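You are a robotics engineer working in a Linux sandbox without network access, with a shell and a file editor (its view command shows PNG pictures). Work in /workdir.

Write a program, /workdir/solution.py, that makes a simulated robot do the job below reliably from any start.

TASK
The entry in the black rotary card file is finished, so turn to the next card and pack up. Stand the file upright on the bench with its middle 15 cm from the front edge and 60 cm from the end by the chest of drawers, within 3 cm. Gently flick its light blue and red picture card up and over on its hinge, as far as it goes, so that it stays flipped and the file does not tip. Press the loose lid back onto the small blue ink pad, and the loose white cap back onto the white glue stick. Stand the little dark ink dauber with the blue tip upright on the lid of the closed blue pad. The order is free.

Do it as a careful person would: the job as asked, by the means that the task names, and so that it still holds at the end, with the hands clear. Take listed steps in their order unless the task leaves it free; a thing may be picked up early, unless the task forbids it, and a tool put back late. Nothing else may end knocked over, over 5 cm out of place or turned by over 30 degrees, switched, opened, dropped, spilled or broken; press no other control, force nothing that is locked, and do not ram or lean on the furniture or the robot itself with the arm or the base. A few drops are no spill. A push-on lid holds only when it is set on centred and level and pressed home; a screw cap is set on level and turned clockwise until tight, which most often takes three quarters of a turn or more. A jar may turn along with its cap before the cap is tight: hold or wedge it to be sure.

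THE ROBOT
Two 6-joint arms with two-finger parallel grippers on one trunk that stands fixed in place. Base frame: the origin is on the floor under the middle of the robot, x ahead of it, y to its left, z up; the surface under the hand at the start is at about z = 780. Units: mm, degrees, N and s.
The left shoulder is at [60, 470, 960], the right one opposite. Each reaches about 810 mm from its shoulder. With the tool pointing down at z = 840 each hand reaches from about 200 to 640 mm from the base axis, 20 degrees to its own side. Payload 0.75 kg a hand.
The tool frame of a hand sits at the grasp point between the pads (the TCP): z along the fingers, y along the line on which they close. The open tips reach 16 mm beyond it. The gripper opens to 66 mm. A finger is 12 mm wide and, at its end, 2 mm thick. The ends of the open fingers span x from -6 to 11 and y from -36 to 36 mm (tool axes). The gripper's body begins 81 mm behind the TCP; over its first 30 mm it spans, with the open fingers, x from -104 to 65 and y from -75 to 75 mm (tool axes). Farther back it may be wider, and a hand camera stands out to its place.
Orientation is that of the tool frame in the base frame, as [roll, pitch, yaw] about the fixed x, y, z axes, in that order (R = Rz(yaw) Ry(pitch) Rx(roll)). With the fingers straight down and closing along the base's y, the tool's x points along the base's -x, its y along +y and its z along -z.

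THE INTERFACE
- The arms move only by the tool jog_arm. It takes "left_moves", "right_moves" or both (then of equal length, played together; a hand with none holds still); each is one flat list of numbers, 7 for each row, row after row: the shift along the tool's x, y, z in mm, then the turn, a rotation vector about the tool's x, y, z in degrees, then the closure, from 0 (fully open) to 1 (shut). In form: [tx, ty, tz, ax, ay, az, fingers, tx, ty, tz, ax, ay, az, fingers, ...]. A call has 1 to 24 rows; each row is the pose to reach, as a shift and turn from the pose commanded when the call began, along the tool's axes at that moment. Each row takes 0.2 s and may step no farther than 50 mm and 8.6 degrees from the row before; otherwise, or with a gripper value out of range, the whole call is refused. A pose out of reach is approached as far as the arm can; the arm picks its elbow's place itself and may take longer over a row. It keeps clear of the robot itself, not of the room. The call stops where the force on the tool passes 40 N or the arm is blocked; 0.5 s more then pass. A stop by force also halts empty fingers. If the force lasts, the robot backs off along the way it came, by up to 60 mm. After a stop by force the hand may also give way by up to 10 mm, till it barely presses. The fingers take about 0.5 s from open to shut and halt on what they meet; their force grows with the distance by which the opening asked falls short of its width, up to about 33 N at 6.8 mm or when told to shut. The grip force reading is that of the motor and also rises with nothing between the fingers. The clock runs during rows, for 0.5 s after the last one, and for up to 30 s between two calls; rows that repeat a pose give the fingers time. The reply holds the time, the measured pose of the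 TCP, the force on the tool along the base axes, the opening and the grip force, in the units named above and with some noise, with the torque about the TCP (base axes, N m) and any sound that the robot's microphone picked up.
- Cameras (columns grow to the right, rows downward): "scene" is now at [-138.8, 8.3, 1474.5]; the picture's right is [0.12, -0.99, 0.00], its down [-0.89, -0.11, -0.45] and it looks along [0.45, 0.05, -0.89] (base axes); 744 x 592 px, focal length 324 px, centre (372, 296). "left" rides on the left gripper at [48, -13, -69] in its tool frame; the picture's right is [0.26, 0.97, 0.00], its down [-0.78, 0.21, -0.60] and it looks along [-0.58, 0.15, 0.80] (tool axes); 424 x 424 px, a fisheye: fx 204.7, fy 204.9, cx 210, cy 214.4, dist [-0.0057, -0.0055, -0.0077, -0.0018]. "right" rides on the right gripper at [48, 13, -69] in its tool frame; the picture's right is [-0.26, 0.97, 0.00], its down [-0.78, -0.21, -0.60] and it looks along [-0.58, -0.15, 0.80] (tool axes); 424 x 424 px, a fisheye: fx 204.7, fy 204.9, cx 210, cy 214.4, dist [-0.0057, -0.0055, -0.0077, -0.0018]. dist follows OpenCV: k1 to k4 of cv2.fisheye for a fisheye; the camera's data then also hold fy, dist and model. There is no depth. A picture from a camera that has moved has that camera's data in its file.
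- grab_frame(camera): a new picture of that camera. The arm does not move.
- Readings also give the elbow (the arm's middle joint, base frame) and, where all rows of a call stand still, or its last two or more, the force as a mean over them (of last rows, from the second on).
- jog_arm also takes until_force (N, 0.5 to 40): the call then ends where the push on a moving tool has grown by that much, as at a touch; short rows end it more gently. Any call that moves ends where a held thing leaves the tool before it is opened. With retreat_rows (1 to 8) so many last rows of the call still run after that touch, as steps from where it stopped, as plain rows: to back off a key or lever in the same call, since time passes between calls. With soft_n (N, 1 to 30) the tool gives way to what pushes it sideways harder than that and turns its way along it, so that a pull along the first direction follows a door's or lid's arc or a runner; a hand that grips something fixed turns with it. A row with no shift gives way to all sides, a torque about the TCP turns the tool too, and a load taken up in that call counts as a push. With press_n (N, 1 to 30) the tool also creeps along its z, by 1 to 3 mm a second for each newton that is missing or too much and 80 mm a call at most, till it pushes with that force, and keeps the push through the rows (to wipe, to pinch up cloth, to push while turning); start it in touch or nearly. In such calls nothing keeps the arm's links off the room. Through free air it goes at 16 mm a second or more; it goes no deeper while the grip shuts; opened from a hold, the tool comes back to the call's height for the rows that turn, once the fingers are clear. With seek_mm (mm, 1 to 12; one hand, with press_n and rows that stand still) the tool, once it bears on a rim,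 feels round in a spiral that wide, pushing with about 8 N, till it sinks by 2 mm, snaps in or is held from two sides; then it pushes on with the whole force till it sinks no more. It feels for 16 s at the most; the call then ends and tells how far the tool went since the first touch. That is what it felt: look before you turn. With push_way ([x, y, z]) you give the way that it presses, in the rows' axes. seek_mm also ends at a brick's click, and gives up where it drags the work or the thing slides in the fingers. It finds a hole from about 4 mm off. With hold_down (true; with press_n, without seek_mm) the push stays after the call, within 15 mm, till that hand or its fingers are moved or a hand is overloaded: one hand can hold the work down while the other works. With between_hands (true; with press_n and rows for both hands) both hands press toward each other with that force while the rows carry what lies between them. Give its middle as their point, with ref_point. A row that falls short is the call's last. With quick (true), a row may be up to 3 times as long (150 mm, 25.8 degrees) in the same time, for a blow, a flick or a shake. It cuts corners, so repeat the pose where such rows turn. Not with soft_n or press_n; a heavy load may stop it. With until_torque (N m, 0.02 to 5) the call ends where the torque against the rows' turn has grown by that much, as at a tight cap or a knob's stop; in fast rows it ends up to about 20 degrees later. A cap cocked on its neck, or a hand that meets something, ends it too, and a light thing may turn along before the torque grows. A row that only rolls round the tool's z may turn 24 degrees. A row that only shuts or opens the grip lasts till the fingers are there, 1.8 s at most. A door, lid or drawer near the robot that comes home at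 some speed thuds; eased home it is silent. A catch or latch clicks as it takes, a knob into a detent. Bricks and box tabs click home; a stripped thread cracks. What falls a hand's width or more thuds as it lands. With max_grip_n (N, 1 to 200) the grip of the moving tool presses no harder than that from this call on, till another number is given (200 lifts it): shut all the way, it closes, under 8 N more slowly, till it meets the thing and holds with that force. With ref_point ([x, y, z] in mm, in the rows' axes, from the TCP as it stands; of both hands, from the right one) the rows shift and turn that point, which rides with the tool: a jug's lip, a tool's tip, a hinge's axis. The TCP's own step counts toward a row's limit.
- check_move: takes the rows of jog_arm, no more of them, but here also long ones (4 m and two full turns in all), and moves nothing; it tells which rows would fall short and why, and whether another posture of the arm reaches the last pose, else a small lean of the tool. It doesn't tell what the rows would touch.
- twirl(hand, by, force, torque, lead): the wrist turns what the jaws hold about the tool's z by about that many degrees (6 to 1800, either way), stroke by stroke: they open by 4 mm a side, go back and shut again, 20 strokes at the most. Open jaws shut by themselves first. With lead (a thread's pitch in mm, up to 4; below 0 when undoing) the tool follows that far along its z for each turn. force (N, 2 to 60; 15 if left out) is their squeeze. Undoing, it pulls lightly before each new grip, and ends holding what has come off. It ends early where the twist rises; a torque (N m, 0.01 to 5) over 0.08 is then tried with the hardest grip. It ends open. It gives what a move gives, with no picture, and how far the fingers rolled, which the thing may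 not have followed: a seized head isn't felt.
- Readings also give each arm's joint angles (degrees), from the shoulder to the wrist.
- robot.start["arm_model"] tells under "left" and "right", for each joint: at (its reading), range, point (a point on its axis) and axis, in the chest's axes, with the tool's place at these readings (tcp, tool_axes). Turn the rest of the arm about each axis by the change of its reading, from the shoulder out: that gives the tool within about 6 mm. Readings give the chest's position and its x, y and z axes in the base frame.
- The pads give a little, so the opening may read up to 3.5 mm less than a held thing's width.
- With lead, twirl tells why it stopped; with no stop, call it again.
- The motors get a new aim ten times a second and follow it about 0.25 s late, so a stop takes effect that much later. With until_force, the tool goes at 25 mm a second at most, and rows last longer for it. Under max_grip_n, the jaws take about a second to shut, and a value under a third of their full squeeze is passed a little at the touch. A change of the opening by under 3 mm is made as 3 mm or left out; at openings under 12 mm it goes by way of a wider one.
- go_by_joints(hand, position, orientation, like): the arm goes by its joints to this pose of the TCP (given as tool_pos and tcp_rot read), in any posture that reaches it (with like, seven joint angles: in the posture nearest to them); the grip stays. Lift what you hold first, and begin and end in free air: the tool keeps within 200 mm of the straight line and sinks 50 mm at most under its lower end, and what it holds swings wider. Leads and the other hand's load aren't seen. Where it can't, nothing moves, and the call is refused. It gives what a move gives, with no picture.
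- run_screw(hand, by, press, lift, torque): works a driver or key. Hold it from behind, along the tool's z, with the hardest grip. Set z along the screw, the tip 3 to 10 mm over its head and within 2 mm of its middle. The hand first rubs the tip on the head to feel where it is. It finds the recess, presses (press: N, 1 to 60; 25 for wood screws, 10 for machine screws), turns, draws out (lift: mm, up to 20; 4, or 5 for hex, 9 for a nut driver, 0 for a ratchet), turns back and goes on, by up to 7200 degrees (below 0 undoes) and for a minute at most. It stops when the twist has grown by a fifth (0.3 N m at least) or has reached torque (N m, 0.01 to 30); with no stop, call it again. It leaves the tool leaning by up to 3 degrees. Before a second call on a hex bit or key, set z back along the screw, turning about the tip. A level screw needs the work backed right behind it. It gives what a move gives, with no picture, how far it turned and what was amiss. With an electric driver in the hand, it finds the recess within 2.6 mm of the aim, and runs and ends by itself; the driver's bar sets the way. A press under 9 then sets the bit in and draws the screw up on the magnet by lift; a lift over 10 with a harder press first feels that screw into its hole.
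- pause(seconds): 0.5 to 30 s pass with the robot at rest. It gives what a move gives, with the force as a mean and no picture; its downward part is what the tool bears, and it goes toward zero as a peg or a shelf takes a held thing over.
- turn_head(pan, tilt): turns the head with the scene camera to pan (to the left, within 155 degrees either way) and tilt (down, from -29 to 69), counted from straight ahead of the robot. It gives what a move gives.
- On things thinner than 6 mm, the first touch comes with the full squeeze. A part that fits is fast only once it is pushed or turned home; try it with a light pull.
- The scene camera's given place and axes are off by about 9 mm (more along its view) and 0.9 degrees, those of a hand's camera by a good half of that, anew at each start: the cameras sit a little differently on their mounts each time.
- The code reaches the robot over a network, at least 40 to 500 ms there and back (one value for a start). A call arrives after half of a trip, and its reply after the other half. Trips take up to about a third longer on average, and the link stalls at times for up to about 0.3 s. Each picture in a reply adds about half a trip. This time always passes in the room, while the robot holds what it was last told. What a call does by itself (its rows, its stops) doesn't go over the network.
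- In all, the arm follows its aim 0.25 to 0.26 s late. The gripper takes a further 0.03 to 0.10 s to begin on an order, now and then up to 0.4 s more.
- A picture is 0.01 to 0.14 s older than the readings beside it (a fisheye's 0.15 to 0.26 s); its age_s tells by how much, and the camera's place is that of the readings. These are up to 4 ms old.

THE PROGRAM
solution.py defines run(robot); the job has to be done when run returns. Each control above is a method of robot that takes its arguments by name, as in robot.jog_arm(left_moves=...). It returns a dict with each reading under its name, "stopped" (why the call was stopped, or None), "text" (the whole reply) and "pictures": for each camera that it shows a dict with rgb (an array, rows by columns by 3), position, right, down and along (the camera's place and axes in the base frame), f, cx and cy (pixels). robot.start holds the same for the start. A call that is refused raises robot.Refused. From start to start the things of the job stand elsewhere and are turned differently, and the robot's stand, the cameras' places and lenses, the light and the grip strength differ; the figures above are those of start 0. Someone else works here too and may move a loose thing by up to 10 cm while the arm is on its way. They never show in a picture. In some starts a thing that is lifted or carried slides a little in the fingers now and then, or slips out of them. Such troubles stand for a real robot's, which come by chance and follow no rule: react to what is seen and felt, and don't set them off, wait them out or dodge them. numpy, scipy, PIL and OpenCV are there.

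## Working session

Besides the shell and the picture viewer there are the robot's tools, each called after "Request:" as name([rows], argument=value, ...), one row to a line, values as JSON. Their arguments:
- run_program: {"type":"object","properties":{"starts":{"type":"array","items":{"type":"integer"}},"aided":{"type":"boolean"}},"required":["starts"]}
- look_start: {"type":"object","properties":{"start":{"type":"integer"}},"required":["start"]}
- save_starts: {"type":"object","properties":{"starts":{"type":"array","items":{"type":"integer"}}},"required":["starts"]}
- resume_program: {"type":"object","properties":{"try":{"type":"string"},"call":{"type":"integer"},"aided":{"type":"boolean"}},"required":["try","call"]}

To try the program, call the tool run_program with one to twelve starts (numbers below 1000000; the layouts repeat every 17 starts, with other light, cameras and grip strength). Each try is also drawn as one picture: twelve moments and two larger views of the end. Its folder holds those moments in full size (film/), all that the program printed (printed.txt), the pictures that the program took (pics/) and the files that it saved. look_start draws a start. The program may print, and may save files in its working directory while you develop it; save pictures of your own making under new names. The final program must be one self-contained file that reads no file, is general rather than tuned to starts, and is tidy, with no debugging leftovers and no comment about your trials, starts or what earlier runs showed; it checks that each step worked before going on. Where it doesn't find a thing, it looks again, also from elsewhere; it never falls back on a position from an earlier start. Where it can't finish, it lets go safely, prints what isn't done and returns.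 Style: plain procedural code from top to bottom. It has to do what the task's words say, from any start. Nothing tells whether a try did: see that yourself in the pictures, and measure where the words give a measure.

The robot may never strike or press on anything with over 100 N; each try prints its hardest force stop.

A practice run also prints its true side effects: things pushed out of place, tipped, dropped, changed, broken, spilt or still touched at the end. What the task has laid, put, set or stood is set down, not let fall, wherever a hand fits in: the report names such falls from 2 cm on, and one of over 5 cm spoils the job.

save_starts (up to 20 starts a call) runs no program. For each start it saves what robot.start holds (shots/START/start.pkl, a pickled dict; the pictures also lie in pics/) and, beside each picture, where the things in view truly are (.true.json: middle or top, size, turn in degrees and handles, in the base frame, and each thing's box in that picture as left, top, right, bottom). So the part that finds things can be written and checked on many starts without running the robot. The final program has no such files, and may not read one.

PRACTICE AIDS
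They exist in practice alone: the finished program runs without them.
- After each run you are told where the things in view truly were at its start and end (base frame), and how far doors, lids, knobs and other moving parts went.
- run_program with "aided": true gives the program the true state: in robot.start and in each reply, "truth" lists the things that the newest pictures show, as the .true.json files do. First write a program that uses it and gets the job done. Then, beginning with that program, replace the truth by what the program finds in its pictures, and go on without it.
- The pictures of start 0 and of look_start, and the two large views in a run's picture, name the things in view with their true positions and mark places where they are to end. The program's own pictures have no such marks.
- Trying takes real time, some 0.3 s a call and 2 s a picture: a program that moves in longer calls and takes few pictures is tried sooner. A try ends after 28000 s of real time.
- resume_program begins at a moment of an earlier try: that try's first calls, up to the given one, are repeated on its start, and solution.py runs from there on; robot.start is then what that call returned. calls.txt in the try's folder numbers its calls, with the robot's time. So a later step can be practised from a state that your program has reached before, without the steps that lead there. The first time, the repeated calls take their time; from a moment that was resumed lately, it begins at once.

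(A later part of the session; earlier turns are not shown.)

Request:
run_program(starts=[50,51,52,53,54,55,56,57,58,59,60,61], aided=true)

```text
start 50: the program ran to its end; ended at 408 s after 206 calls; force stops 0; side effects: none; picture: runs/011_start50/film.png
truly, at the start (base frame, mm): rotary card file middle [500.0, -54.0, 817.0], turned 171.0 degrees; bench front strip top [410.0, 280.0, 780.0], turned -90.0 degrees; front art card middle [502.0, -37.0, 846.0], turned to 0.0 degrees (shut 0.0, open -138.0); blue ink pad middle [577.0, 196.0, 786.0], turned 136.0 degrees; glue stick middle [604.0, -299.0, 833.0], turned 117.0 degrees; blue ink dauber middle [490.0, 316.0, 793.0], turned 38.0 degrees; blue ink pad lid middle [450.0, 220.0, 785.0], turned -90.0 degrees; back art card middle [494.0, -90.0, 851.0], turned to -0.0 degrees (shut 0.0, open 138.0); glue stick cap middle [430.0, -170.0, 797.0], turned -90.0 degrees; card file knob middle [498.0, -65.0, 824.0], turned to -0.0 degrees (shut 0.0, open 360.0)
truly, at the end (base frame, mm): rotary card file middle [430.0, 48.0, 817.0], turned 166.0 degrees; bench front strip top [410.0, 280.0, 780.0], turned -90.0 degrees; front art card middle [421.0, 13.0, 852.0], turned to -138.0 degrees (shut 0.0, open -138.0); blue ink pad middle [576.0, 197.0, 786.0], turned 136.0 degrees; glue stick middle [603.0, -299.0, 833.0], turned 119.0 degrees; blue ink dauber middle [575.0, 197.0, 812.0], turned -67.0 degrees; blue ink pad lid middle [576.0, 197.0, 794.0], turned -44.0 degrees; glue stick cap middle [603.0, -299.0, 886.0], turned -72.0 degrees; black marker middle [603.0, 552.0, 788.0], turned -137.0 degrees
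truly, parts that move: front art card turns from 0 (shut) to -138 (open) degrees: 0 at the start, -138 to 0 on the way, -138 at the end; back art card turns from 0 (shut) to 138 (open) degrees: -0 at the start, -0 to -0 on the way, -0 at the end; card file knob turns from 0 (shut) to 360 (open) degrees: -0 at the start, -3.7 to -0 on the way, -3.7 at the end
Setback: the cap does not snap on
All done.

start 51: the program ran to its end; ended at 357 s after 180 calls; force stops 0; side effects: none; picture: runs/011_start51/film.png
truly, at the start (base frame, mm): rotary card file middle [454.0, -18.0, 817.0], turned 103.0 degrees; bench front strip top [360.0, 280.0, 780.0], turned -90.0 degrees; front art card middle [471.0, -14.0, 846.0], turned to 0.0 degrees (shut 0.0, open -138.0); blue ink pad middle [528.0, 213.0, 786.0], turned 83.0 degrees; glue stick middle [563.0, -268.0, 833.0], turned -42.0 degrees; blue ink dauber middle [396.0, 367.0, 793.0], turned 31.0 degrees; blue ink pad lid middle [400.0, 220.0, 785.0], turned -90.0 degrees; back art card middle [419.0, -26.0, 851.0], turned to -0.0 degrees (shut 0.0, open 138.0); glue stick cap middle [380.0, -170.0, 797.0], turned -90.0 degrees; card file knob middle [443.0, -20.0, 824.0], turned to -0.0 degrees (shut 0.0, open 360.0); wet wipes pack middle [667.0, -162.0, 788.0], turned -84.0 degrees; bottom tape strip middle [688.0, 263.0, 783.0], turned -90.0 degrees
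truly, at the end (base frame, mm): rotary card file middle [378.0, 51.0, 817.0], turned 149.0 degrees; bench front strip top [360.0, 280.0, 780.0], turned -90.0 degrees; front art card middle [360.0, 20.0, 852.0], turned to -138.0 degrees (shut 0.0, open -138.0); blue ink pad middle [528.0, 214.0, 786.0], turned 84.0 degrees; glue stick middle [563.0, -269.0, 833.0], turned -42.0 degrees; blue ink dauber middle [527.0, 215.0, 812.0], turned 129.0 degrees; blue ink pad lid middle [528.0, 214.0, 794.0], turned -97.0 degrees; glue stick cap middle [563.0, -269.0, 886.0], turned -104.0 degrees; black marker middle [553.0, 552.0, 788.0], turned -137.0 degrees; ochre paint tube cap middle [613.0, 610.0, 799.0], turned 118.0 degrees
truly, parts that move: front art card turns from 0 (shut) to -138 (open) degrees: 0 at the start, -138 to 0 on the way, -138 at the end; back art card turns from 0 (shut) to 138 (open) degrees: -0 at the start, -0 to -0 on the way, -0 at the end; card file knob turns from 0 (shut) to 360 (open) degrees: -0 at the start, -2.9 to 0.2 on the way, -2.9 at the end; water mister pump slides from 0 (shut) to 6 (open) mm: -0 at the start, -0 to -0 on the way, -0 at the end; punch button slides from 0 (shut) to 4 (open) mm: -0 at the start, -0 to -0 on the way, -0 at the end
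All done.

start 52: the program ran to its end; ended at 571 s after 270 calls; force stops 0; side effects: none; picture: runs/011_start52/film.png
truly, at the start (base frame, mm): rotary card file middle [422.0, 6.0, 817.0], turned -114.0 degrees; bench front strip top [360.0, 330.0, 780.0], turned -90.0 degrees; front art card middle [406.0, 13.0, 846.0], turned to 0.0 degrees (shut 0.0, open -138.0); blue ink pad middle [458.0, 383.0, 786.0], turned -103.0 degrees; glue stick middle [514.0, -95.0, 833.0], turned -175.0 degrees; blue ink dauber middle [457.0, 485.0, 793.0], turned -96.0 degrees; blue ink pad lid middle [400.0, 270.0, 785.0], turned -90.0 degrees; back art card middle [455.0, -9.0, 851.0], turned to -0.0 degrees (shut 0.0, open 138.0); glue stick cap middle [380.0, -120.0, 797.0], turned -90.0 degrees; card file knob middle [432.0, 1.0, 824.0], turned to -0.0 degrees (shut 0.0, open 360.0); bottom tape strip middle [688.0, 313.0, 783.0], turned -90.0 degrees; round paintbrush middle [682.0, 392.0, 787.0], turned 75.0 degrees; black marker middle [553.0, 602.0, 788.0], turned -137.0 degrees; paint palette middle [675.0, 546.0, 788.0], turned -89.0 degrees; centre tape strip middle [776.0, 312.0, 782.0], turned -90.0 degrees; painted card sheet middle [771.0, 306.0, 782.0], turned -90.0 degrees
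truly, at the end (base frame, mm): rotary card file middle [381.0, 102.0, 817.0], turned -58.0 degrees; bench front strip top [360.0, 330.0, 780.0], turned -90.0 degrees; front art card middle [411.0, 121.0, 852.0], turned to -138.0 degrees (shut 0.0, open -138.0); blue ink pad middle [459.0, 382.0, 786.0], turned -103.0 degrees; glue stick middle [514.0, -96.0, 833.0], turned -175.0 degrees; blue ink dauber middle [459.0, 382.0, 812.0], turned -109.0 degrees; blue ink pad lid middle [459.0, 382.0, 794.0], turned -103.0 degrees; black marker middle [553.0, 602.0, 788.0], turned -137.0 degrees; back art card middle [412.0, 121.0, 849.0], turned to -0.0 degrees (shut 0.0, open 138.0); card file knob middle [390.0, 107.0, 824.0], turned to -4.0 degrees (shut 0.0, open 360.0)
truly, parts that move: front art card turns from 0 (shut) to -138 (open) degrees: 0 at the start, -138 to 0 on the way, -138 at the end; back art card turns from 0 (shut) to 138 (open) degrees: -0 at the start, -0 to -0 on the way, -0 at the end; card file knob turns from 0 (shut) to 360 (open) degrees: -0 at the start, -4 to -0 on the way, -4 at the end; water mister pump slides from 0 (shut) to 6 (open) mm: -0 at the start, -0 to -0 on the way, -0 at the end; punch button slides from 0 (shut) to 4 (open) mm: -0 at the start, -0 to -0 on the way, -0 at the end
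Setback: the cap does not snap on
Setback: the cap was not found
All done.

start 53: the program ran to its end; ended at 611 s after 261 calls; force stops 14, the hardest at 40 N; side effects: none; picture: runs/011_start53/film.png
truly, at the start (base frame, mm): rotary card file middle [566.0, -169.0, 817.0], turned -87.0 degrees; bench front strip top [360.0, 280.0, 780.0], turned -90.0 degrees; front art card middle [548.0, -170.0, 846.0], turned to 0.0 degrees (shut 0.0, open -138.0); blue ink pad middle [520.0, 233.0, 786.0], turned -133.0 degrees; glue stick middle [480.0, -134.0, 833.0], turned -105.0 degrees; blue ink dauber middle [325.0, 281.0, 793.0], turned 46.0 degrees; blue ink pad lid middle [400.0, 220.0, 785.0], turned -90.0 degrees; glue stick cap middle [380.0, -170.0, 797.0], turned -90.0 degrees; back art card middle [602.0, -166.0, 851.0], turned to -0.0 degrees (shut 0.0, open 138.0); card file knob middle [577.0, -168.0, 824.0], turned to -0.0 degrees (shut 0.0, open 360.0); wet wipes pack middle [667.0, -161.0, 788.0], turned -84.0 degrees; manila tag middle [675.0, -365.0, 780.0], turned -94.0 degrees
truly, at the end (base frame, mm): rotary card file middle [383.0, 45.0, 817.0], turned -180.0 degrees; bench front strip top [360.0, 280.0, 780.0], turned -90.0 degrees; front art card middle [383.0, 9.0, 852.0], turned to -138.0 degrees (shut 0.0, open -138.0); blue ink pad middle [520.0, 233.0, 786.0], turned -134.0 degrees; glue stick middle [479.0, -133.0, 833.0], turned -104.0 degrees; blue ink dauber middle [518.0, 233.0, 812.0], turned 152.0 degrees; blue ink pad lid middle [520.0, 233.0, 794.0], turned -133.0 degrees; black marker middle [553.0, 552.0, 788.0], turned -137.0 degrees; glue stick cap middle [479.0, -133.0, 886.0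], turned -132.0 degrees
truly, parts that move: front art card turns from 0 (shut) to -138 (open) degrees: 0 at the start, -138 to 0 on the way, -138 at the end; back art card turns from 0 (shut) to 138 (open) degrees: -0 at the start, -0 to -0 on the way, -0 at the end; card file knob turns from 0 (shut) to 360 (open) degrees: -0 at the start, -4.7 to 3.5 on the way, -4.7 at the end; water mister pump slides from 0 (shut) to 6 (open) mm: -0 at the start, -0 to -0 on the way, -0 at the end
it at 40 N (the readings are from after the stop); the commanded pose is now the measured one
Setback: the right arm was stopped: stopped in row 3 (right hand): the force on the tool passed its limit at 40 N (the readings are from after the stop); the commanded pose is now the measured one
Setback: the right arm was stopped: stopped in row 3 (right hand): the force on the tool passed its limit at 40 N (the readings are from after the stop); the commanded pose is now the measured one
Setback: the right arm was stopped: stopped in row 3 (right hand): the force on the tool passed its limit at 40 N (the readings are from after the stop); the commanded pose is now the measured one
Setback: the right arm was stopped: stopped in row 5 (right hand): the force on the tool passed its limit at 40 N (the readings are from after the stop); the commanded pose is now the measured one
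Setback: the right arm was stopped: stopped in row 3 (right hand): the force on the tool passed its limit at 40 N (the readings are from after the stop); the commanded pose is now the measured one
Setback: the right arm was stopped: stopped in row 2 (right hand): the force on the tool passed its limit at 40 N (the readings are from after the stop); the commanded pose is now the measured one
Setback: the right arm was stopped: stopped in row 4 (right hand): the force on the tool passed its limit at 40 N (the readings are from after the stop); the commanded pose is now the measured one
Setback: the right arm was stopped: stopped in row 4 (right hand): the force on the tool passed its limit at 40 N (the readings are from after the stop); the commanded pose is now the measured one
Setback: the right arm was stopped: stopped in row 3 (right hand): the force on the tool passed its limit at 40 N (the readings are from after the stop); the commanded pose is now the measured one
Setback: the right arm was stopped: stopped in row 5 (right hand): the force on the tool passed its limit at 40 N (the readings are from after the stop); the commanded pose is now the measured one
Setback: the right arm was stopped: stopped in row 4 (right hand): the force on the tool passed its limit at 40 N (the readings are from after the stop); the commanded pose is now the measured one
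Setback: the right arm was stopped: stopped in row 3 (right hand): the force on the tool passed its limit at 40 N (the readings are from after the stop); the commanded pose is now the measured one
Setback: the file was not found
All done.

start 54: the program ran to its end; ended at 340 s after 171 calls; force stops 0; side effects: none; picture: runs/011_start54/film.png
truly, at the start (base frame, mm): rotary card file middle [567.0, 73.0, 817.0], turned -7.0 degrees; bench front strip top [410.0, 330.0, 780.0], turned -90.0 degrees; front art card middle [564.0, 55.0, 846.0], turned to 0.0 degrees (shut 0.0, open -138.0); blue ink pad middle [591.0, 250.0, 786.0], turned -85.0 degrees; glue stick middle [492.0, -293.0, 833.0], turned -100.0 degrees; blue ink dauber middle [438.0, 381.0, 793.0], turned -175.0 degrees; blue ink pad lid middle [450.0, 270.0, 785.0], turned -90.0 degrees; glue stick cap middle [430.0, -120.0, 797.0], turned -90.0 degrees; back art card middle [571.0, 109.0, 851.0], turned to -0.0 degrees (shut 0.0, open 138.0); card file knob middle [568.0, 84.0, 824.0], turned to -0.0 degrees (shut 0.0, open 360.0); bottom tape strip middle [738.0, 313.0, 783.0], turned -90.0 degrees; round paintbrush middle [732.0, 392.0, 787.0], turned 75.0 degrees; black marker middle [603.0, 602.0, 788.0], turned -137.0 degrees; wet wipes pack middle [717.0, -112.0, 788.0], turned -84.0 degrees
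truly, at the end (base frame, mm): rotary card file middle [429.0, 95.0, 817.0], turned -61.0 degrees; bench front strip top [410.0, 330.0, 780.0], turned -90.0 degrees; front art card middle [460.0, 112.0, 853.0], turned to -138.0 degrees (shut 0.0, open -138.0); blue ink pad middle [592.0, 250.0, 786.0], turned -85.0 degrees; glue stick middle [492.0, -292.0, 833.0], turned -100.0 degrees; blue ink dauber middle [590.0, 250.0, 812.0], turned 145.0 degrees; blue ink pad lid middle [592.0, 250.0, 794.0], turned -85.0 degrees; glue stick cap middle [492.0, -292.0, 886.0], turned -104.0 degrees; back art card middle [461.0, 113.0, 850.0], turned to -0.0 degrees (shut 0.0, open 138.0); black marker middle [603.0, 602.0, 788.0], turned -137.0 degrees
truly, parts that move: front art card turns from 0 (shut) to -138 (open) degrees: 0 at the start, -138 to 0 on the way, -138 at the end; back art card turns from 0 (shut) to 138 (open) degrees: -0 at the start, -0 to -0 on the way, -0 at the end; card file knob turns from 0 (shut) to 360 (open) degrees: -0 at the start, -2.6 to 0.4 on the way, -2.6 at the end
All done.

start 55: the program ran to its end; ended at 371 s after 156 calls; force stops 0; side effects: none; picture: runs/011_start55/film.png
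truly, at the start (base frame, mm): rotary card file middle [488.0, -3.0, 817.0], turned -153.0 degrees; bench front strip top [360.0, 330.0, 780.0], turned -90.0 degrees; front art card middle [480.0, 13.0, 846.0], turned to 0.0 degrees (shut 0.0, open -138.0); blue ink pad middle [410.0, 362.0, 786.0], turned 39.0 degrees; glue stick middle [466.0, -153.0, 833.0], turned -77.0 degrees; blue ink dauber middle [445.0, 425.0, 793.0], turned -101.0 degrees; blue ink pad lid middle [400.0, 270.0, 785.0], turned -90.0 degrees; glue stick cap middle [380.0, -120.0, 797.0], turned -90.0 degrees; back art card middle [505.0, -35.0, 851.0], turned to -0.0 degrees (shut 0.0, open 138.0); card file knob middle [494.0, -13.0, 824.0], turned to -0.0 degrees (shut 0.0, open 360.0); wet wipes pack middle [667.0, -112.0, 788.0], turned -84.0 degrees
truly, at the end (base frame, mm): rotary card file middle [380.0, 97.0, 817.0], turned 151.0 degrees; bench front strip top [360.0, 330.0, 780.0], turned -90.0 degrees; front art card middle [363.0, 65.0, 851.0], turned to -138.0 degrees (shut 0.0, open -138.0); glue stick middle [466.0, -153.0, 833.0], turned -77.0 degrees; blue ink dauber middle [410.0, 362.0, 812.0], turned -108.0 degrees; blue ink pad lid middle [411.0, 361.0, 794.0], turned -141.0 degrees; glue stick cap middle [466.0, -153.0, 886.0], turned -106.0 degrees; black marker middle [553.0, 602.0, 788.0], turned -137.0 degrees
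truly, parts that move: front art card turns from 0 (shut) to -138 (open) degrees: 0 at the start, -138 to 0 on the way, -138 at the end; back art card turns from 0 (shut) to 138 (open) degrees: -0 at the start, -0 to -0 on the way, -0 at the end; card file knob turns from 0 (shut) to 360 (open) degrees: -0 at the start, -5.3 to 0.8 on the way, -5.3 at the end; water mister pump slides from 0 (shut) to 6 (open) mm: -0 at the start, -0 to -0 on the way, -0 at the end
All done.

start 56: the program ran to its end; ended at 359 s after 161 calls; force stops 0; side effects: none; picture: runs/011_start56/film.png
truly, at the start (base frame, mm): rotary card file middle [555.0, -102.0, 817.0], turned 120.0 degrees; bench front strip top [410.0, 280.0, 780.0], turned -90.0 degrees; front art card middle [570.0, -93.0, 846.0], turned to 0.0 degrees (shut 0.0, open -138.0); blue ink pad middle [579.0, 260.0, 786.0], turned -165.0 degrees; glue stick middle [528.0, -221.0, 833.0], turned -118.0 degrees; blue ink dauber middle [516.0, 346.0, 793.0], turned -127.0 degrees; blue ink pad lid middle [450.0, 220.0, 785.0], turned -90.0 degrees; back art card middle [523.0, -120.0, 851.0], turned to -0.0 degrees (shut 0.0, open 138.0); card file knob middle [545.0, -108.0, 824.0], turned to -0.0 degrees (shut 0.0, open 360.0); glue stick cap middle [430.0, -170.0, 797.0], turned -90.0 degrees
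truly, at the end (base frame, mm): rotary card file middle [430.0, 54.0, 817.0], turned 165.0 degrees; bench front strip top [410.0, 280.0, 780.0], turned -90.0 degrees; front art card middle [420.0, 20.0, 852.0], turned to -138.0 degrees (shut 0.0, open -138.0); blue ink pad middle [579.0, 259.0, 786.0], turned -165.0 degrees; glue stick middle [528.0, -221.0, 833.0], turned -118.0 degrees; blue ink dauber middle [578.0, 258.0, 812.0], turned -142.0 degrees; blue ink pad lid middle [579.0, 259.0, 794.0], turned 15.0 degrees; glue stick cap middle [528.0, -221.0, 886.0], turned -105.0 degrees; black marker middle [603.0, 552.0, 788.0], turned -137.0 degrees
truly, parts that move: front art card turns from 0 (shut) to -138 (open) degrees: 0 at the start, -138 to 0 on the way, -138 at the end; back art card turns from 0 (shut) to 138 (open) degrees: -0 at the start, -0 to -0 on the way, -0 at the end; card file knob turns from 0 (shut) to 360 (open) degrees: -0 at the start, -4 to 0.4 on the way, -4 at the end; water mister pump slides from 0 (shut) to 6 (open) mm: -0 at the start, -0 to -0 on the way, -0 at the end
All done.

start 57: the program ran to its end; ended at 562 s after 284 calls; force stops 0; side effects: none; picture: runs/011_start57/film.png
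truly, at the start (base frame, mm): rotary card file middle [458.0, -100.0, 817.0], turned 0.0 degrees; bench front strip top [360.0, 280.0, 780.0], turned -90.0 degrees; front art card middle [458.0, -118.0, 846.0], turned to 0.0 degrees (shut 0.0, open -138.0); blue ink pad middle [473.0, 116.0, 786.0], turned 95.0 degrees; glue stick middle [499.0, -312.0, 833.0], turned 123.0 degrees; blue ink dauber middle [364.0, 306.0, 793.0], turned -86.0 degrees; blue ink pad lid middle [400.0, 220.0, 785.0], turned -90.0 degrees; glue stick cap middle [380.0, -170.0, 797.0], turned -90.0 degrees; back art card middle [458.0, -64.0, 851.0], turned to -0.0 degrees (shut 0.0, open 138.0); card file knob middle [458.0, -89.0, 824.0], turned to -0.0 degrees (shut 0.0, open 360.0); wet wipes pack middle [667.0, -162.0, 788.0], turned -84.0 degrees; manila tag middle [675.0, -365.0, 780.0], turned -94.0 degrees
truly, at the end (base frame, mm): rotary card file middle [381.0, 50.0, 817.0], turned -76.0 degrees; bench front strip top [360.0, 280.0, 780.0], turned -90.0 degrees; front art card middle [416.0, 59.0, 851.0], turned to -138.0 degrees (shut 0.0, open -138.0); blue ink pad middle [472.0, 116.0, 786.0], turned 95.0 degrees; glue stick middle [499.0, -312.0, 833.0], turned 123.0 degrees; blue ink dauber middle [472.0, 116.0, 812.0], turned 5.0 degrees; blue ink pad lid middle [472.0, 116.0, 794.0], turned 96.0 degrees; glue stick cap middle [499.0, -312.0, 886.0], turned -143.0 degrees; black marker middle [553.0, 552.0, 788.0], turned -137.0 degrees; ochre paint tube cap middle [613.0, 610.0, 799.0], turned 118.0 degrees
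truly, parts that move: front art card turns from 0 (shut) to -138 (open) degrees: 0 at the start, -138 to 0 on the way, -138 at the end; back art card turns from 0 (shut) to 138 (open) degrees: -0 at the start, -0 to -0 on the way, -0 at the end; card file knob turns from 0 (shut) to 360 (open) degrees: -0 at the start, -5.1 to 0.4 on the way, -5.1 at the end; punch button slides from 0 (shut) to 4 (open) mm: -0 at the start, -0 to -0 on the way, -0 at the end; water mister pump slides from 0 (shut) to 6 (open) mm: -0 at the start, -0 to -0 on the way, -0 at the end
Setback: the right arm was stopped: stopped in row 5 (right hand): the held thing left the tool; the commanded pose is now the measured one
Setback: the cap does not snap on
All done.

start 58: the program ran to its end; ended at 383 s after 191 calls; force stops 0; side effects: none; picture: runs/011_start58/film.png
truly, at the start (base frame, mm): rotary card file middle [478.0, 99.0, 817.0], turned -18.0 degrees; bench front strip top [360.0, 330.0, 780.0], turned -90.0 degrees; front art card middle [472.0, 82.0, 846.0], turned to 0.0 degrees (shut 0.0, open -138.0); blue ink pad middle [510.0, 202.0, 786.0], turned 61.0 degrees; glue stick middle [441.0, -133.0, 833.0], turned -164.0 degrees; blue ink dauber middle [436.0, 371.0, 793.0], turned -22.0 degrees; blue ink pad lid middle [400.0, 270.0, 785.0], turned -90.0 degrees; glue stick cap middle [380.0, -120.0, 797.0], turned -90.0 degrees; back art card middle [489.0, 133.0, 851.0], turned to -0.0 degrees (shut 0.0, open 138.0); card file knob middle [481.0, 109.0, 824.0], turned to -0.0 degrees (shut 0.0, open 360.0)
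truly, at the end (base frame, mm): rotary card file middle [380.0, 96.0, 817.0], turned -60.0 degrees; bench front strip top [360.0, 330.0, 780.0], turned -90.0 degrees; front art card middle [411.0, 115.0, 851.0], turned to -138.0 degrees (shut 0.0, open -138.0); blue ink pad middle [510.0, 202.0, 786.0], turned 61.0 degrees; glue stick middle [445.0, -132.0, 833.0], turned -162.0 degrees; blue ink dauber middle [511.0, 201.0, 812.0], turned 68.0 degrees; blue ink pad lid middle [510.0, 202.0, 794.0], turned -120.0 degrees; glue stick cap middle [445.0, -132.0, 886.0], turned -84.0 degrees; black marker middle [553.0, 602.0, 788.0], turned -137.0 degrees; back art card middle [412.0, 115.0, 849.0], turned to -0.0 degrees (shut 0.0, open 138.0); card file knob middle [388.0, 101.0, 824.0], turned to -5.3 degrees (shut 0.0, open 360.0)
truly, parts that move: front art card turns from 0 (shut) to -138 (open) degrees: 0 at the start, -138 to 0 on the way, -138 at the end; back art card turns from 0 (shut) to 138 (open) degrees: -0 at the start, -0 to -0 on the way, -0 at the end; card file knob turns from 0 (shut) to 360 (open) degrees: -0 at the start, -5.3 to 0.3 on the way, -5.3 at the end; water mister pump slides from 0 (shut) to 6 (open) mm: -0 at the start, -0 to -0 on the way, -0 at the end
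All done.

start 59: the program ran to its end; ended at 404 s after 175 calls; force stops 0; side effects: none; picture: runs/011_start59/film.png
truly, at the start (base frame, mm): rotary card file middle [436.0, -25.0, 817.0], turned 134.0 degrees; bench front strip top [360.0, 330.0, 780.0], turned -90.0 degrees; front art card middle [449.0, -13.0, 846.0], turned to 0.0 degrees (shut 0.0, open -138.0); blue ink pad middle [499.0, 188.0, 786.0], turned 66.0 degrees; glue stick middle [498.0, -304.0, 833.0], turned -40.0 degrees; blue ink dauber middle [448.0, 390.0, 793.0], turned 44.0 degrees; blue ink pad lid middle [400.0, 270.0, 785.0], turned -90.0 degrees; back art card middle [410.0, -50.0, 851.0], turned to -0.0 degrees (shut 0.0, open 138.0); glue stick cap middle [380.0, -120.0, 797.0], turned -90.0 degrees; card file knob middle [428.0, -33.0, 824.0], turned to -0.0 degrees (shut 0.0, open 360.0)
truly, at the end (base frame, mm): rotary card file middle [381.0, 108.0, 817.0], turned 135.0 degrees; bench front strip top [360.0, 330.0, 780.0], turned -90.0 degrees; front art card middle [356.0, 83.0, 854.0], turned to -138.0 degrees (shut 0.0, open -138.0); blue ink pad middle [499.0, 190.0, 786.0], turned 66.0 degrees; glue stick middle [498.0, -304.0, 833.0], turned -40.0 degrees; blue ink dauber middle [499.0, 191.0, 812.0], turned 20.0 degrees; blue ink pad lid middle [499.0, 190.0, 794.0], turned -114.0 degrees; glue stick cap middle [498.0, -304.0, 886.0], turned -141.0 degrees; black marker middle [553.0, 602.0, 788.0], turned -137.0 degrees; back art card middle [355.0, 83.0, 851.0], turned to -0.0 degrees (shut 0.0, open 138.0); card file knob middle [373.0, 100.0, 824.0], turned to -0.1 degrees (shut 0.0, open 360.0)
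truly, parts that move: front art card turns from 0 (shut) to -138 (open) degrees: 0 at the start, -138 to 0 on the way, -138 at the end; back art card turns from 0 (shut) to 138 (open) degrees: -0 at the start, -0 to -0 on the way, -0 at the end; card file knob turns from 0 (shut) to 360 (open) degrees: -0 at the start, -0.5 to 1.1 on the way, -0.1 at the end; water mister pump slides from 0 (shut) to 6 (open) mm: -0 at the start, -0 to -0 on the way, -0 at the end
All done.

start 60: the program ran to its end; ended at 627 s after 340 calls; force stops 0; side effects: none; picture: runs/011_start60/film.png
truly, at the start (base frame, mm): rotary card file middle [528.0, 132.0, 817.0], turned -4.0 degrees; bench front strip top [360.0, 380.0, 780.0], turned -90.0 degrees; front art card middle [527.0, 114.0, 846.0], turned to 0.0 degrees (shut 0.0, open -138.0); blue ink pad middle [538.0, 378.0, 786.0], turned 91.0 degrees; glue stick middle [441.0, -19.0, 833.0], turned 150.0 degrees; blue ink dauber middle [435.0, 441.0, 793.0], turned 6.0 degrees; blue ink pad lid middle [400.0, 320.0, 785.0], turned -90.0 degrees; glue stick cap middle [380.0, -70.0, 797.0], turned -90.0 degrees; back art card middle [531.0, 168.0, 851.0], turned to -0.0 degrees (shut 0.0, open 138.0); card file knob middle [529.0, 143.0, 824.0], turned to -0.0 degrees (shut 0.0, open 360.0); bottom tape strip middle [688.0, 363.0, 783.0], turned -90.0 degrees; wet wipes pack middle [667.0, -61.0, 788.0], turned -84.0 degrees; round paintbrush middle [682.0, 442.0, 787.0], turned 75.0 degrees; black marker middle [553.0, 652.0, 788.0], turned -137.0 degrees; paint palette middle [675.0, 597.0, 788.0], turned -89.0 degrees; centre tape strip middle [776.0, 362.0, 782.0], turned -90.0 degrees
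truly, at the end (base frame, mm): rotary card file middle [376.0, 136.0, 817.0], turned -45.0 degrees; bench front strip top [360.0, 380.0, 780.0], turned -90.0 degrees; front art card middle [401.0, 162.0, 852.0], turned to -138.0 degrees (shut 0.0, open -138.0); glue stick middle [444.0, -12.0, 833.0], turned 151.0 degrees; blue ink dauber middle [536.0, 379.0, 812.0], turned 6.0 degrees; blue ink pad lid middle [537.0, 379.0, 794.0], turned -89.0 degrees; card file knob middle [383.0, 144.0, 824.0], turned to -4.7 degrees (shut 0.0, open 360.0); black marker middle [553.0, 652.0, 788.0], turned -137.0 degrees
truly, parts that move: front art card turns from 0 (shut) to -138 (open) degrees: 0 at the start, -138 to 0 on the way, -138 at the end; back art card turns from 0 (shut) to 138 (open) degrees: -0 at the start, -0 to -0 on the way, -0 at the end; card file knob turns from 0 (shut) to 360 (open) degrees: -0 at the start, -4.7 to 1.2 on the way, -4.7 at the end; water mister pump slides from 0 (shut) to 6 (open) mm: -0 at the start, -0 to -0 on the way, -0 at the end
Setback: the cap does not snap on
Setback: the cap does not snap on
All done.

start 61: the program ran to its end; ended at 398 s after 176 calls; force stops 0; side effects: none; picture: runs/011_start61/film.png
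truly, at the start (base frame, mm): rotary card file middle [473.0, 23.0, 817.0], turned -30.0 degrees; bench front strip top [360.0, 280.0, 780.0], turned -90.0 degrees; front art card middle [464.0, 8.0, 846.0], turned to 0.0 degrees (shut 0.0, open -138.0); blue ink pad middle [531.0, 189.0, 786.0], turned 23.0 degrees; glue stick middle [512.0, -350.0, 833.0], turned 178.0 degrees; blue ink dauber middle [364.0, 293.0, 793.0], turned 79.0 degrees; blue ink pad lid middle [400.0, 220.0, 785.0], turned -90.0 degrees; glue stick cap middle [380.0, -170.0, 797.0], turned -90.0 degrees; card file knob middle [479.0, 33.0, 824.0], turned to -0.0 degrees (shut 0.0, open 360.0); back art card middle [491.0, 55.0, 851.0], turned to -0.0 degrees (shut 0.0, open 138.0); wet wipes pack middle [667.0, -161.0, 788.0], turned -84.0 degrees
truly, at the end (base frame, mm): rotary card file middle [380.0, 50.0, 817.0], turned -74.0 degrees; bench front strip top [360.0, 280.0, 780.0], turned -90.0 degrees; front art card middle [414.0, 60.0, 852.0], turned to -138.0 degrees (shut 0.0, open -138.0); blue ink pad middle [531.0, 190.0, 786.0], turned 23.0 degrees; glue stick middle [507.0, -351.0, 833.0], turned 177.0 degrees; blue ink dauber middle [531.0, 190.0, 812.0], turned -153.0 degrees; blue ink pad lid middle [531.0, 190.0, 794.0], turned 24.0 degrees; glue stick cap middle [507.0, -351.0, 886.0], turned -124.0 degrees; black marker middle [553.0, 552.0, 788.0], turned -137.0 degrees; ochre paint tube cap middle [613.0, 610.0, 799.0], turned 118.0 degrees
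truly, parts that move: front art card turns from 0 (shut) to -138 (open) degrees: 0 at the start, -138 to 0 on the way, -138 at the end; card file knob turns from 0 (shut) to 360 (open) degrees: -0 at the start, -4.6 to 0.4 on the way, -4.6 at the end; back art card turns from 0 (shut) to 138 (open) degrees: -0 at the start, -0 to -0 on the way, -0 at the end; water mister pump slides from 0 (shut) to 6 (open) mm: -0 at the start, -0 to -0 on the way, -0 at the end
All done.
```

```bash
cd /workdir; for s in 50 52; do echo == $s; grep -n "" runs/011_start$s/dbg.txt | sed -n '/plan_stack (<cap/,/plan_stack (<lid/p' | cut -d: -f2- | cut -c1-170 | awk '!/press/ || (n++%3==0)'; done
```

```text
== 50
 77 183.6 plan_stack (<cap [ 432.8 -170.1  780.3] r[ 0.   0.  -0.7] L0.0 s0.94>) -> (1.75 right 0 24) 
 80 194.1 look (right cap ([ 429.  -170.   816.5] R)) -> True <cap [ 435.7 -169.9  779.6] r[ 0.   0.  -0.7] L0.0 s0.92>
 87 202.6 take (right cap ([ 431.8 -169.9  815.7] R) 31.40 200) -> None 30.7
 91 208.6 look (right stick ([ 602.5 -299.8  921.9] R)) -> True <stick [ 606.5 -300.3  779.7] r[ 0.   0.  -0.2] L0.0 s0.91>
103 227.7 look (right stick ([ 602.4 -301.2  921.8] R)) -> True <stick [ 606.3 -299.9  780.2] r[ 0.   0.  -0.2] L0.0 s0.95>
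112 242.1 look (right stick ([ 602.2 -300.9  922.3] R)) -> True <stick [ 606.6 -299.8  779.9] r[ 0.   0.  -0.2] L0.0 s0.97>
120 256.4 TROUBLE the cap does not snap on
120 256.4 recover (left) -> None 
128 275.1 let_go (right 780.00) -> None 
128 275.1 recover (right) -> None 
128 275.1 plan_stack (<cap [ 558.6 -220.4  780. ] r[ 0.   0.  14.8] L0.0 s0.92>) -> (1.57 right 345 24) 
130 277.5 look (right cap ([ 554.7 -220.4  816.1] R)) -> True <cap [ 559.8 -220.5  778.6] r[ 0.   0.  14.8] L0.0 s0.98>
136 284.6 take (right cap ([ 555.9 -220.4  814.7] R) 31.40 200) -> None 29.5
140 290.7 look (right stick ([ 603.4 -299.7  922.5] R)) -> True <stick [ 606.  -300.5  779.8] r[ 0.   0.  -0.2] L0.0 s0.94>
147 302.4    press [ 602.9 -300.   905.2] [3.  0.8 8.7] 29.3 None None
152 310.5 let_go (right 868.50) -> None 
154 312.1 look (right cap ([ 602.8 -300.4  904.8] R)) -> True <cap [ 607.4 -299.9  867.6] r[ 0.   0.  14.4] L0.0 s0.65>
154 312.1 plan_stack (<lid [452.3 221.1 780.1] r[-0.   0.  90.3] L0.0 s1.00>) -> (2.08 left 180 24) 
== 52
 79 189.6 plan_stack (<cap [ 377.2 -122.5  780. ] r[-0.  -0.  -0.3] L0.0 s0.96>) -> (1.94 right 0 24) 
 82 201.1 look (right cap ([ 373.3 -122.5  816.2] R)) -> True <cap [ 378.6 -122.9  778.8] r[ 0.   0.  -0.3] L0.0 s0.95>
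 91 213.9 take (right cap ([ 374.7 -122.8  814.9] R) 31.40 200) -> None 30.8
 95 221.0 look (right stick ([ 507.  -101.   922.3] R)) -> True <stick [511.9 -98.7 779.3] r[ 0.   0.  -0.5] L0.0 s0.66>
109 245.4 look (right stick ([ 508.9 -101.8  923.4] R)) -> True <stick [511.5 -98.7 779.4] r[ 0.   0.  -0.5] L0.0 s0.84>
118 261.4 look (right stick ([ 508.5 -101.8  923.4] R)) -> True <stick [511.  -99.2 779.3] r[ 0.   0.  -0.5] L0.0 s0.87>
125 275.4 TROUBLE the cap does not snap on
125 275.4 recover (left) -> None 
133 294.5 let_go (right 780.00) -> None 
133 294.5 recover (right) -> None 
133 294.5 plan_stack (<cap [ 471.9 -141.3  780. ] r[ 0.   0.  44.6] L0.0 s0.95>) -> (1.79 right 330 24) 
135 297.7 look (right cap ([ 468.1 -142.3  816.1] R)) -> True <cap [ 470.9 -141.8  779. ] r[ 0.   0.  44.6] L0.0 s0.97>
141 305.7 take (right cap ([ 467.1 -142.8  815.1] R) 31.40 200) -> None 29.9
145 312.4 look (right stick ([ 507.2 -101.3  920.9] R)) -> True <stick [511.6 -99.9 779.3] r[ 0.   0.  -0.5] L0.0 s0.73>
153 326.7    press [ 507.  -103.   904.5] [-11.3  -9.5   5.1] 29.7 None None
158 334.7 let_go (right 868.50) -> None 
221 488.1 TROUBLE the cap was not found
221 488.1 plan_stack (<lid [403.5 267.6 780.7] r[ 0.  -0.  89.2] L0.0 s0.96>) -> (0.40 left 0 0) 
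```

```bash
cd /workdir; head -c 4200 runs/011_start53/dbg.txt | cut -c1-150; cat t43.py
```

```text
 33  83.6 plan_carry (<file [ 579.9 -168.8  780.1] r[  0.   -0.  -86.5] L9.5 s0.58>) -> (3.64 right (1 1 -15) 285) 
 38 124.4 look (right file ([ 573.4 -215.3  863.2] R)) -> True <file [ 581.3 -168.4  780.6] r[  0.    0.  -86.5] L12.9 s0.57>
 49 143.2 take (right file ([ 574.8 -214.9  863.8] R) 21 200 7) -> None 19.8
 53 153.6    follow [510.5 -36.5 874.8] [-20.8 -20.9  -5.6] 19.8 None stopped in row 16 (right hand): the force on the tool passed its limit at 40 N (
 53 153.6 TROUBLE the right arm was stopped: stopped in row 16 (right hand): the force on the tool passed its limit at 40 N (the readings are from aft
 53 153.6 recover (left) -> None 
 54 155.0    follow [506.9 -39.4 865.1] [-21.7 -22.2  -5.9] 19.8 None stopped in row 3 (right hand): the force on the tool passed its limit at 40 N (t
 54 155.0 TROUBLE the right arm was stopped: stopped in row 3 (right hand): the force on the tool passed its limit at 40 N (the readings are from afte
 55 158.2    follow [502.1 -44.5 865.3] [-22.2 -23.3  -6. ] 19.8 None stopped in row 3 (right hand): the force on the tool passed its limit at 40 N (t
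 55 158.2 TROUBLE the right arm was stopped: stopped in row 3 (right hand): the force on the tool passed its limit at 40 N (the readings are from afte
 55 158.2 recover (left) -> None 
 56 159.7    follow [499.2 -46.7 863.9] [-6.9 -6.7 -0.8] 19.8 None stopped in row 3 (right hand): the force on the tool passed its limit at 40 N (the 
 56 159.7 TROUBLE the right arm was stopped: stopped in row 3 (right hand): the force on the tool passed its limit at 40 N (the readings are from afte
 57 162.8    follow [496.1 -49.7 864.4] [-9.6 -9.3 -2.8] 19.8 None stopped in row 3 (right hand): the force on the tool passed its limit at 40 N (the 
 57 162.8 TROUBLE the right arm was stopped: stopped in row 3 (right hand): the force on the tool passed its limit at 40 N (the readings are from afte
 57 162.8 recover (left) -> None 
 58 164.9    follow [497.8 -47.  869.5] [-10.7 -10.6  -2.6] 19.8 None stopped in row 5 (right hand): the force on the tool passed its limit at 40 N (t
 58 164.9 TROUBLE the right arm was stopped: stopped in row 5 (right hand): the force on the tool passed its limit at 40 N (the readings are from afte
 59 167.8    follow [494.3 -49.3 864.5] [-15.  -15.4  -4.3] 19.8 None stopped in row 3 (right hand): the force on the tool passed its limit at 40 N (t
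 59 167.8 TROUBLE the right arm was stopped: stopped in row 3 (right hand): the force on the tool passed its limit at 40 N (the readings are from afte
 59 167.8 recover (left) -> None 
 61 171.0    follow [491.7 -48.1 866.8] [-20.3 -20.5  -4.9] 19.8 None stopped in row 2 (right hand): the force on the tool passed its limit at 40 N (t
 61 171.0 TROUBLE the right arm was stopped: stopped in row 2 (right hand): the force on the tool passed its limit at 40 N (the readings are from afte
 61 171.0 plan_stack (<cap [ 383.7 -171.6  779.9] r[-0.  -0.  -0.7] L0.0 s0.97>) -> (0.57 right 45 12) 
 62 173.6    follow [488.3 -50.7 866.1] [ 7.9  7.5 -0.3] 19.8 None stopped in row 4 (right hand): the force on the tool passed its limit at 40 N (the
from dv import *
np.set_printoptions(precision=1)
def tr(s,i0,i1,h):
    run=s if isinstance(s,str) else f'runs/010_start{s}'
    vs=replay2(run); L=load(run)
    for i in range(i0,i1):
        n,k,x=L[i]
        if 'clock' not in x: continue
        take_readings(x); p,R=tool(h); print(s,i,n[:4],len(k.get(h+'_moves',[]))//7,p,rotvec(R@pointing(0).T),np.array(x[h+'_force']),x[h+'_width'],x.get('heard',''))
if __name__=='__main__':
    tr(29,107,119,'right'); tr(34,106,118,'right')
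```

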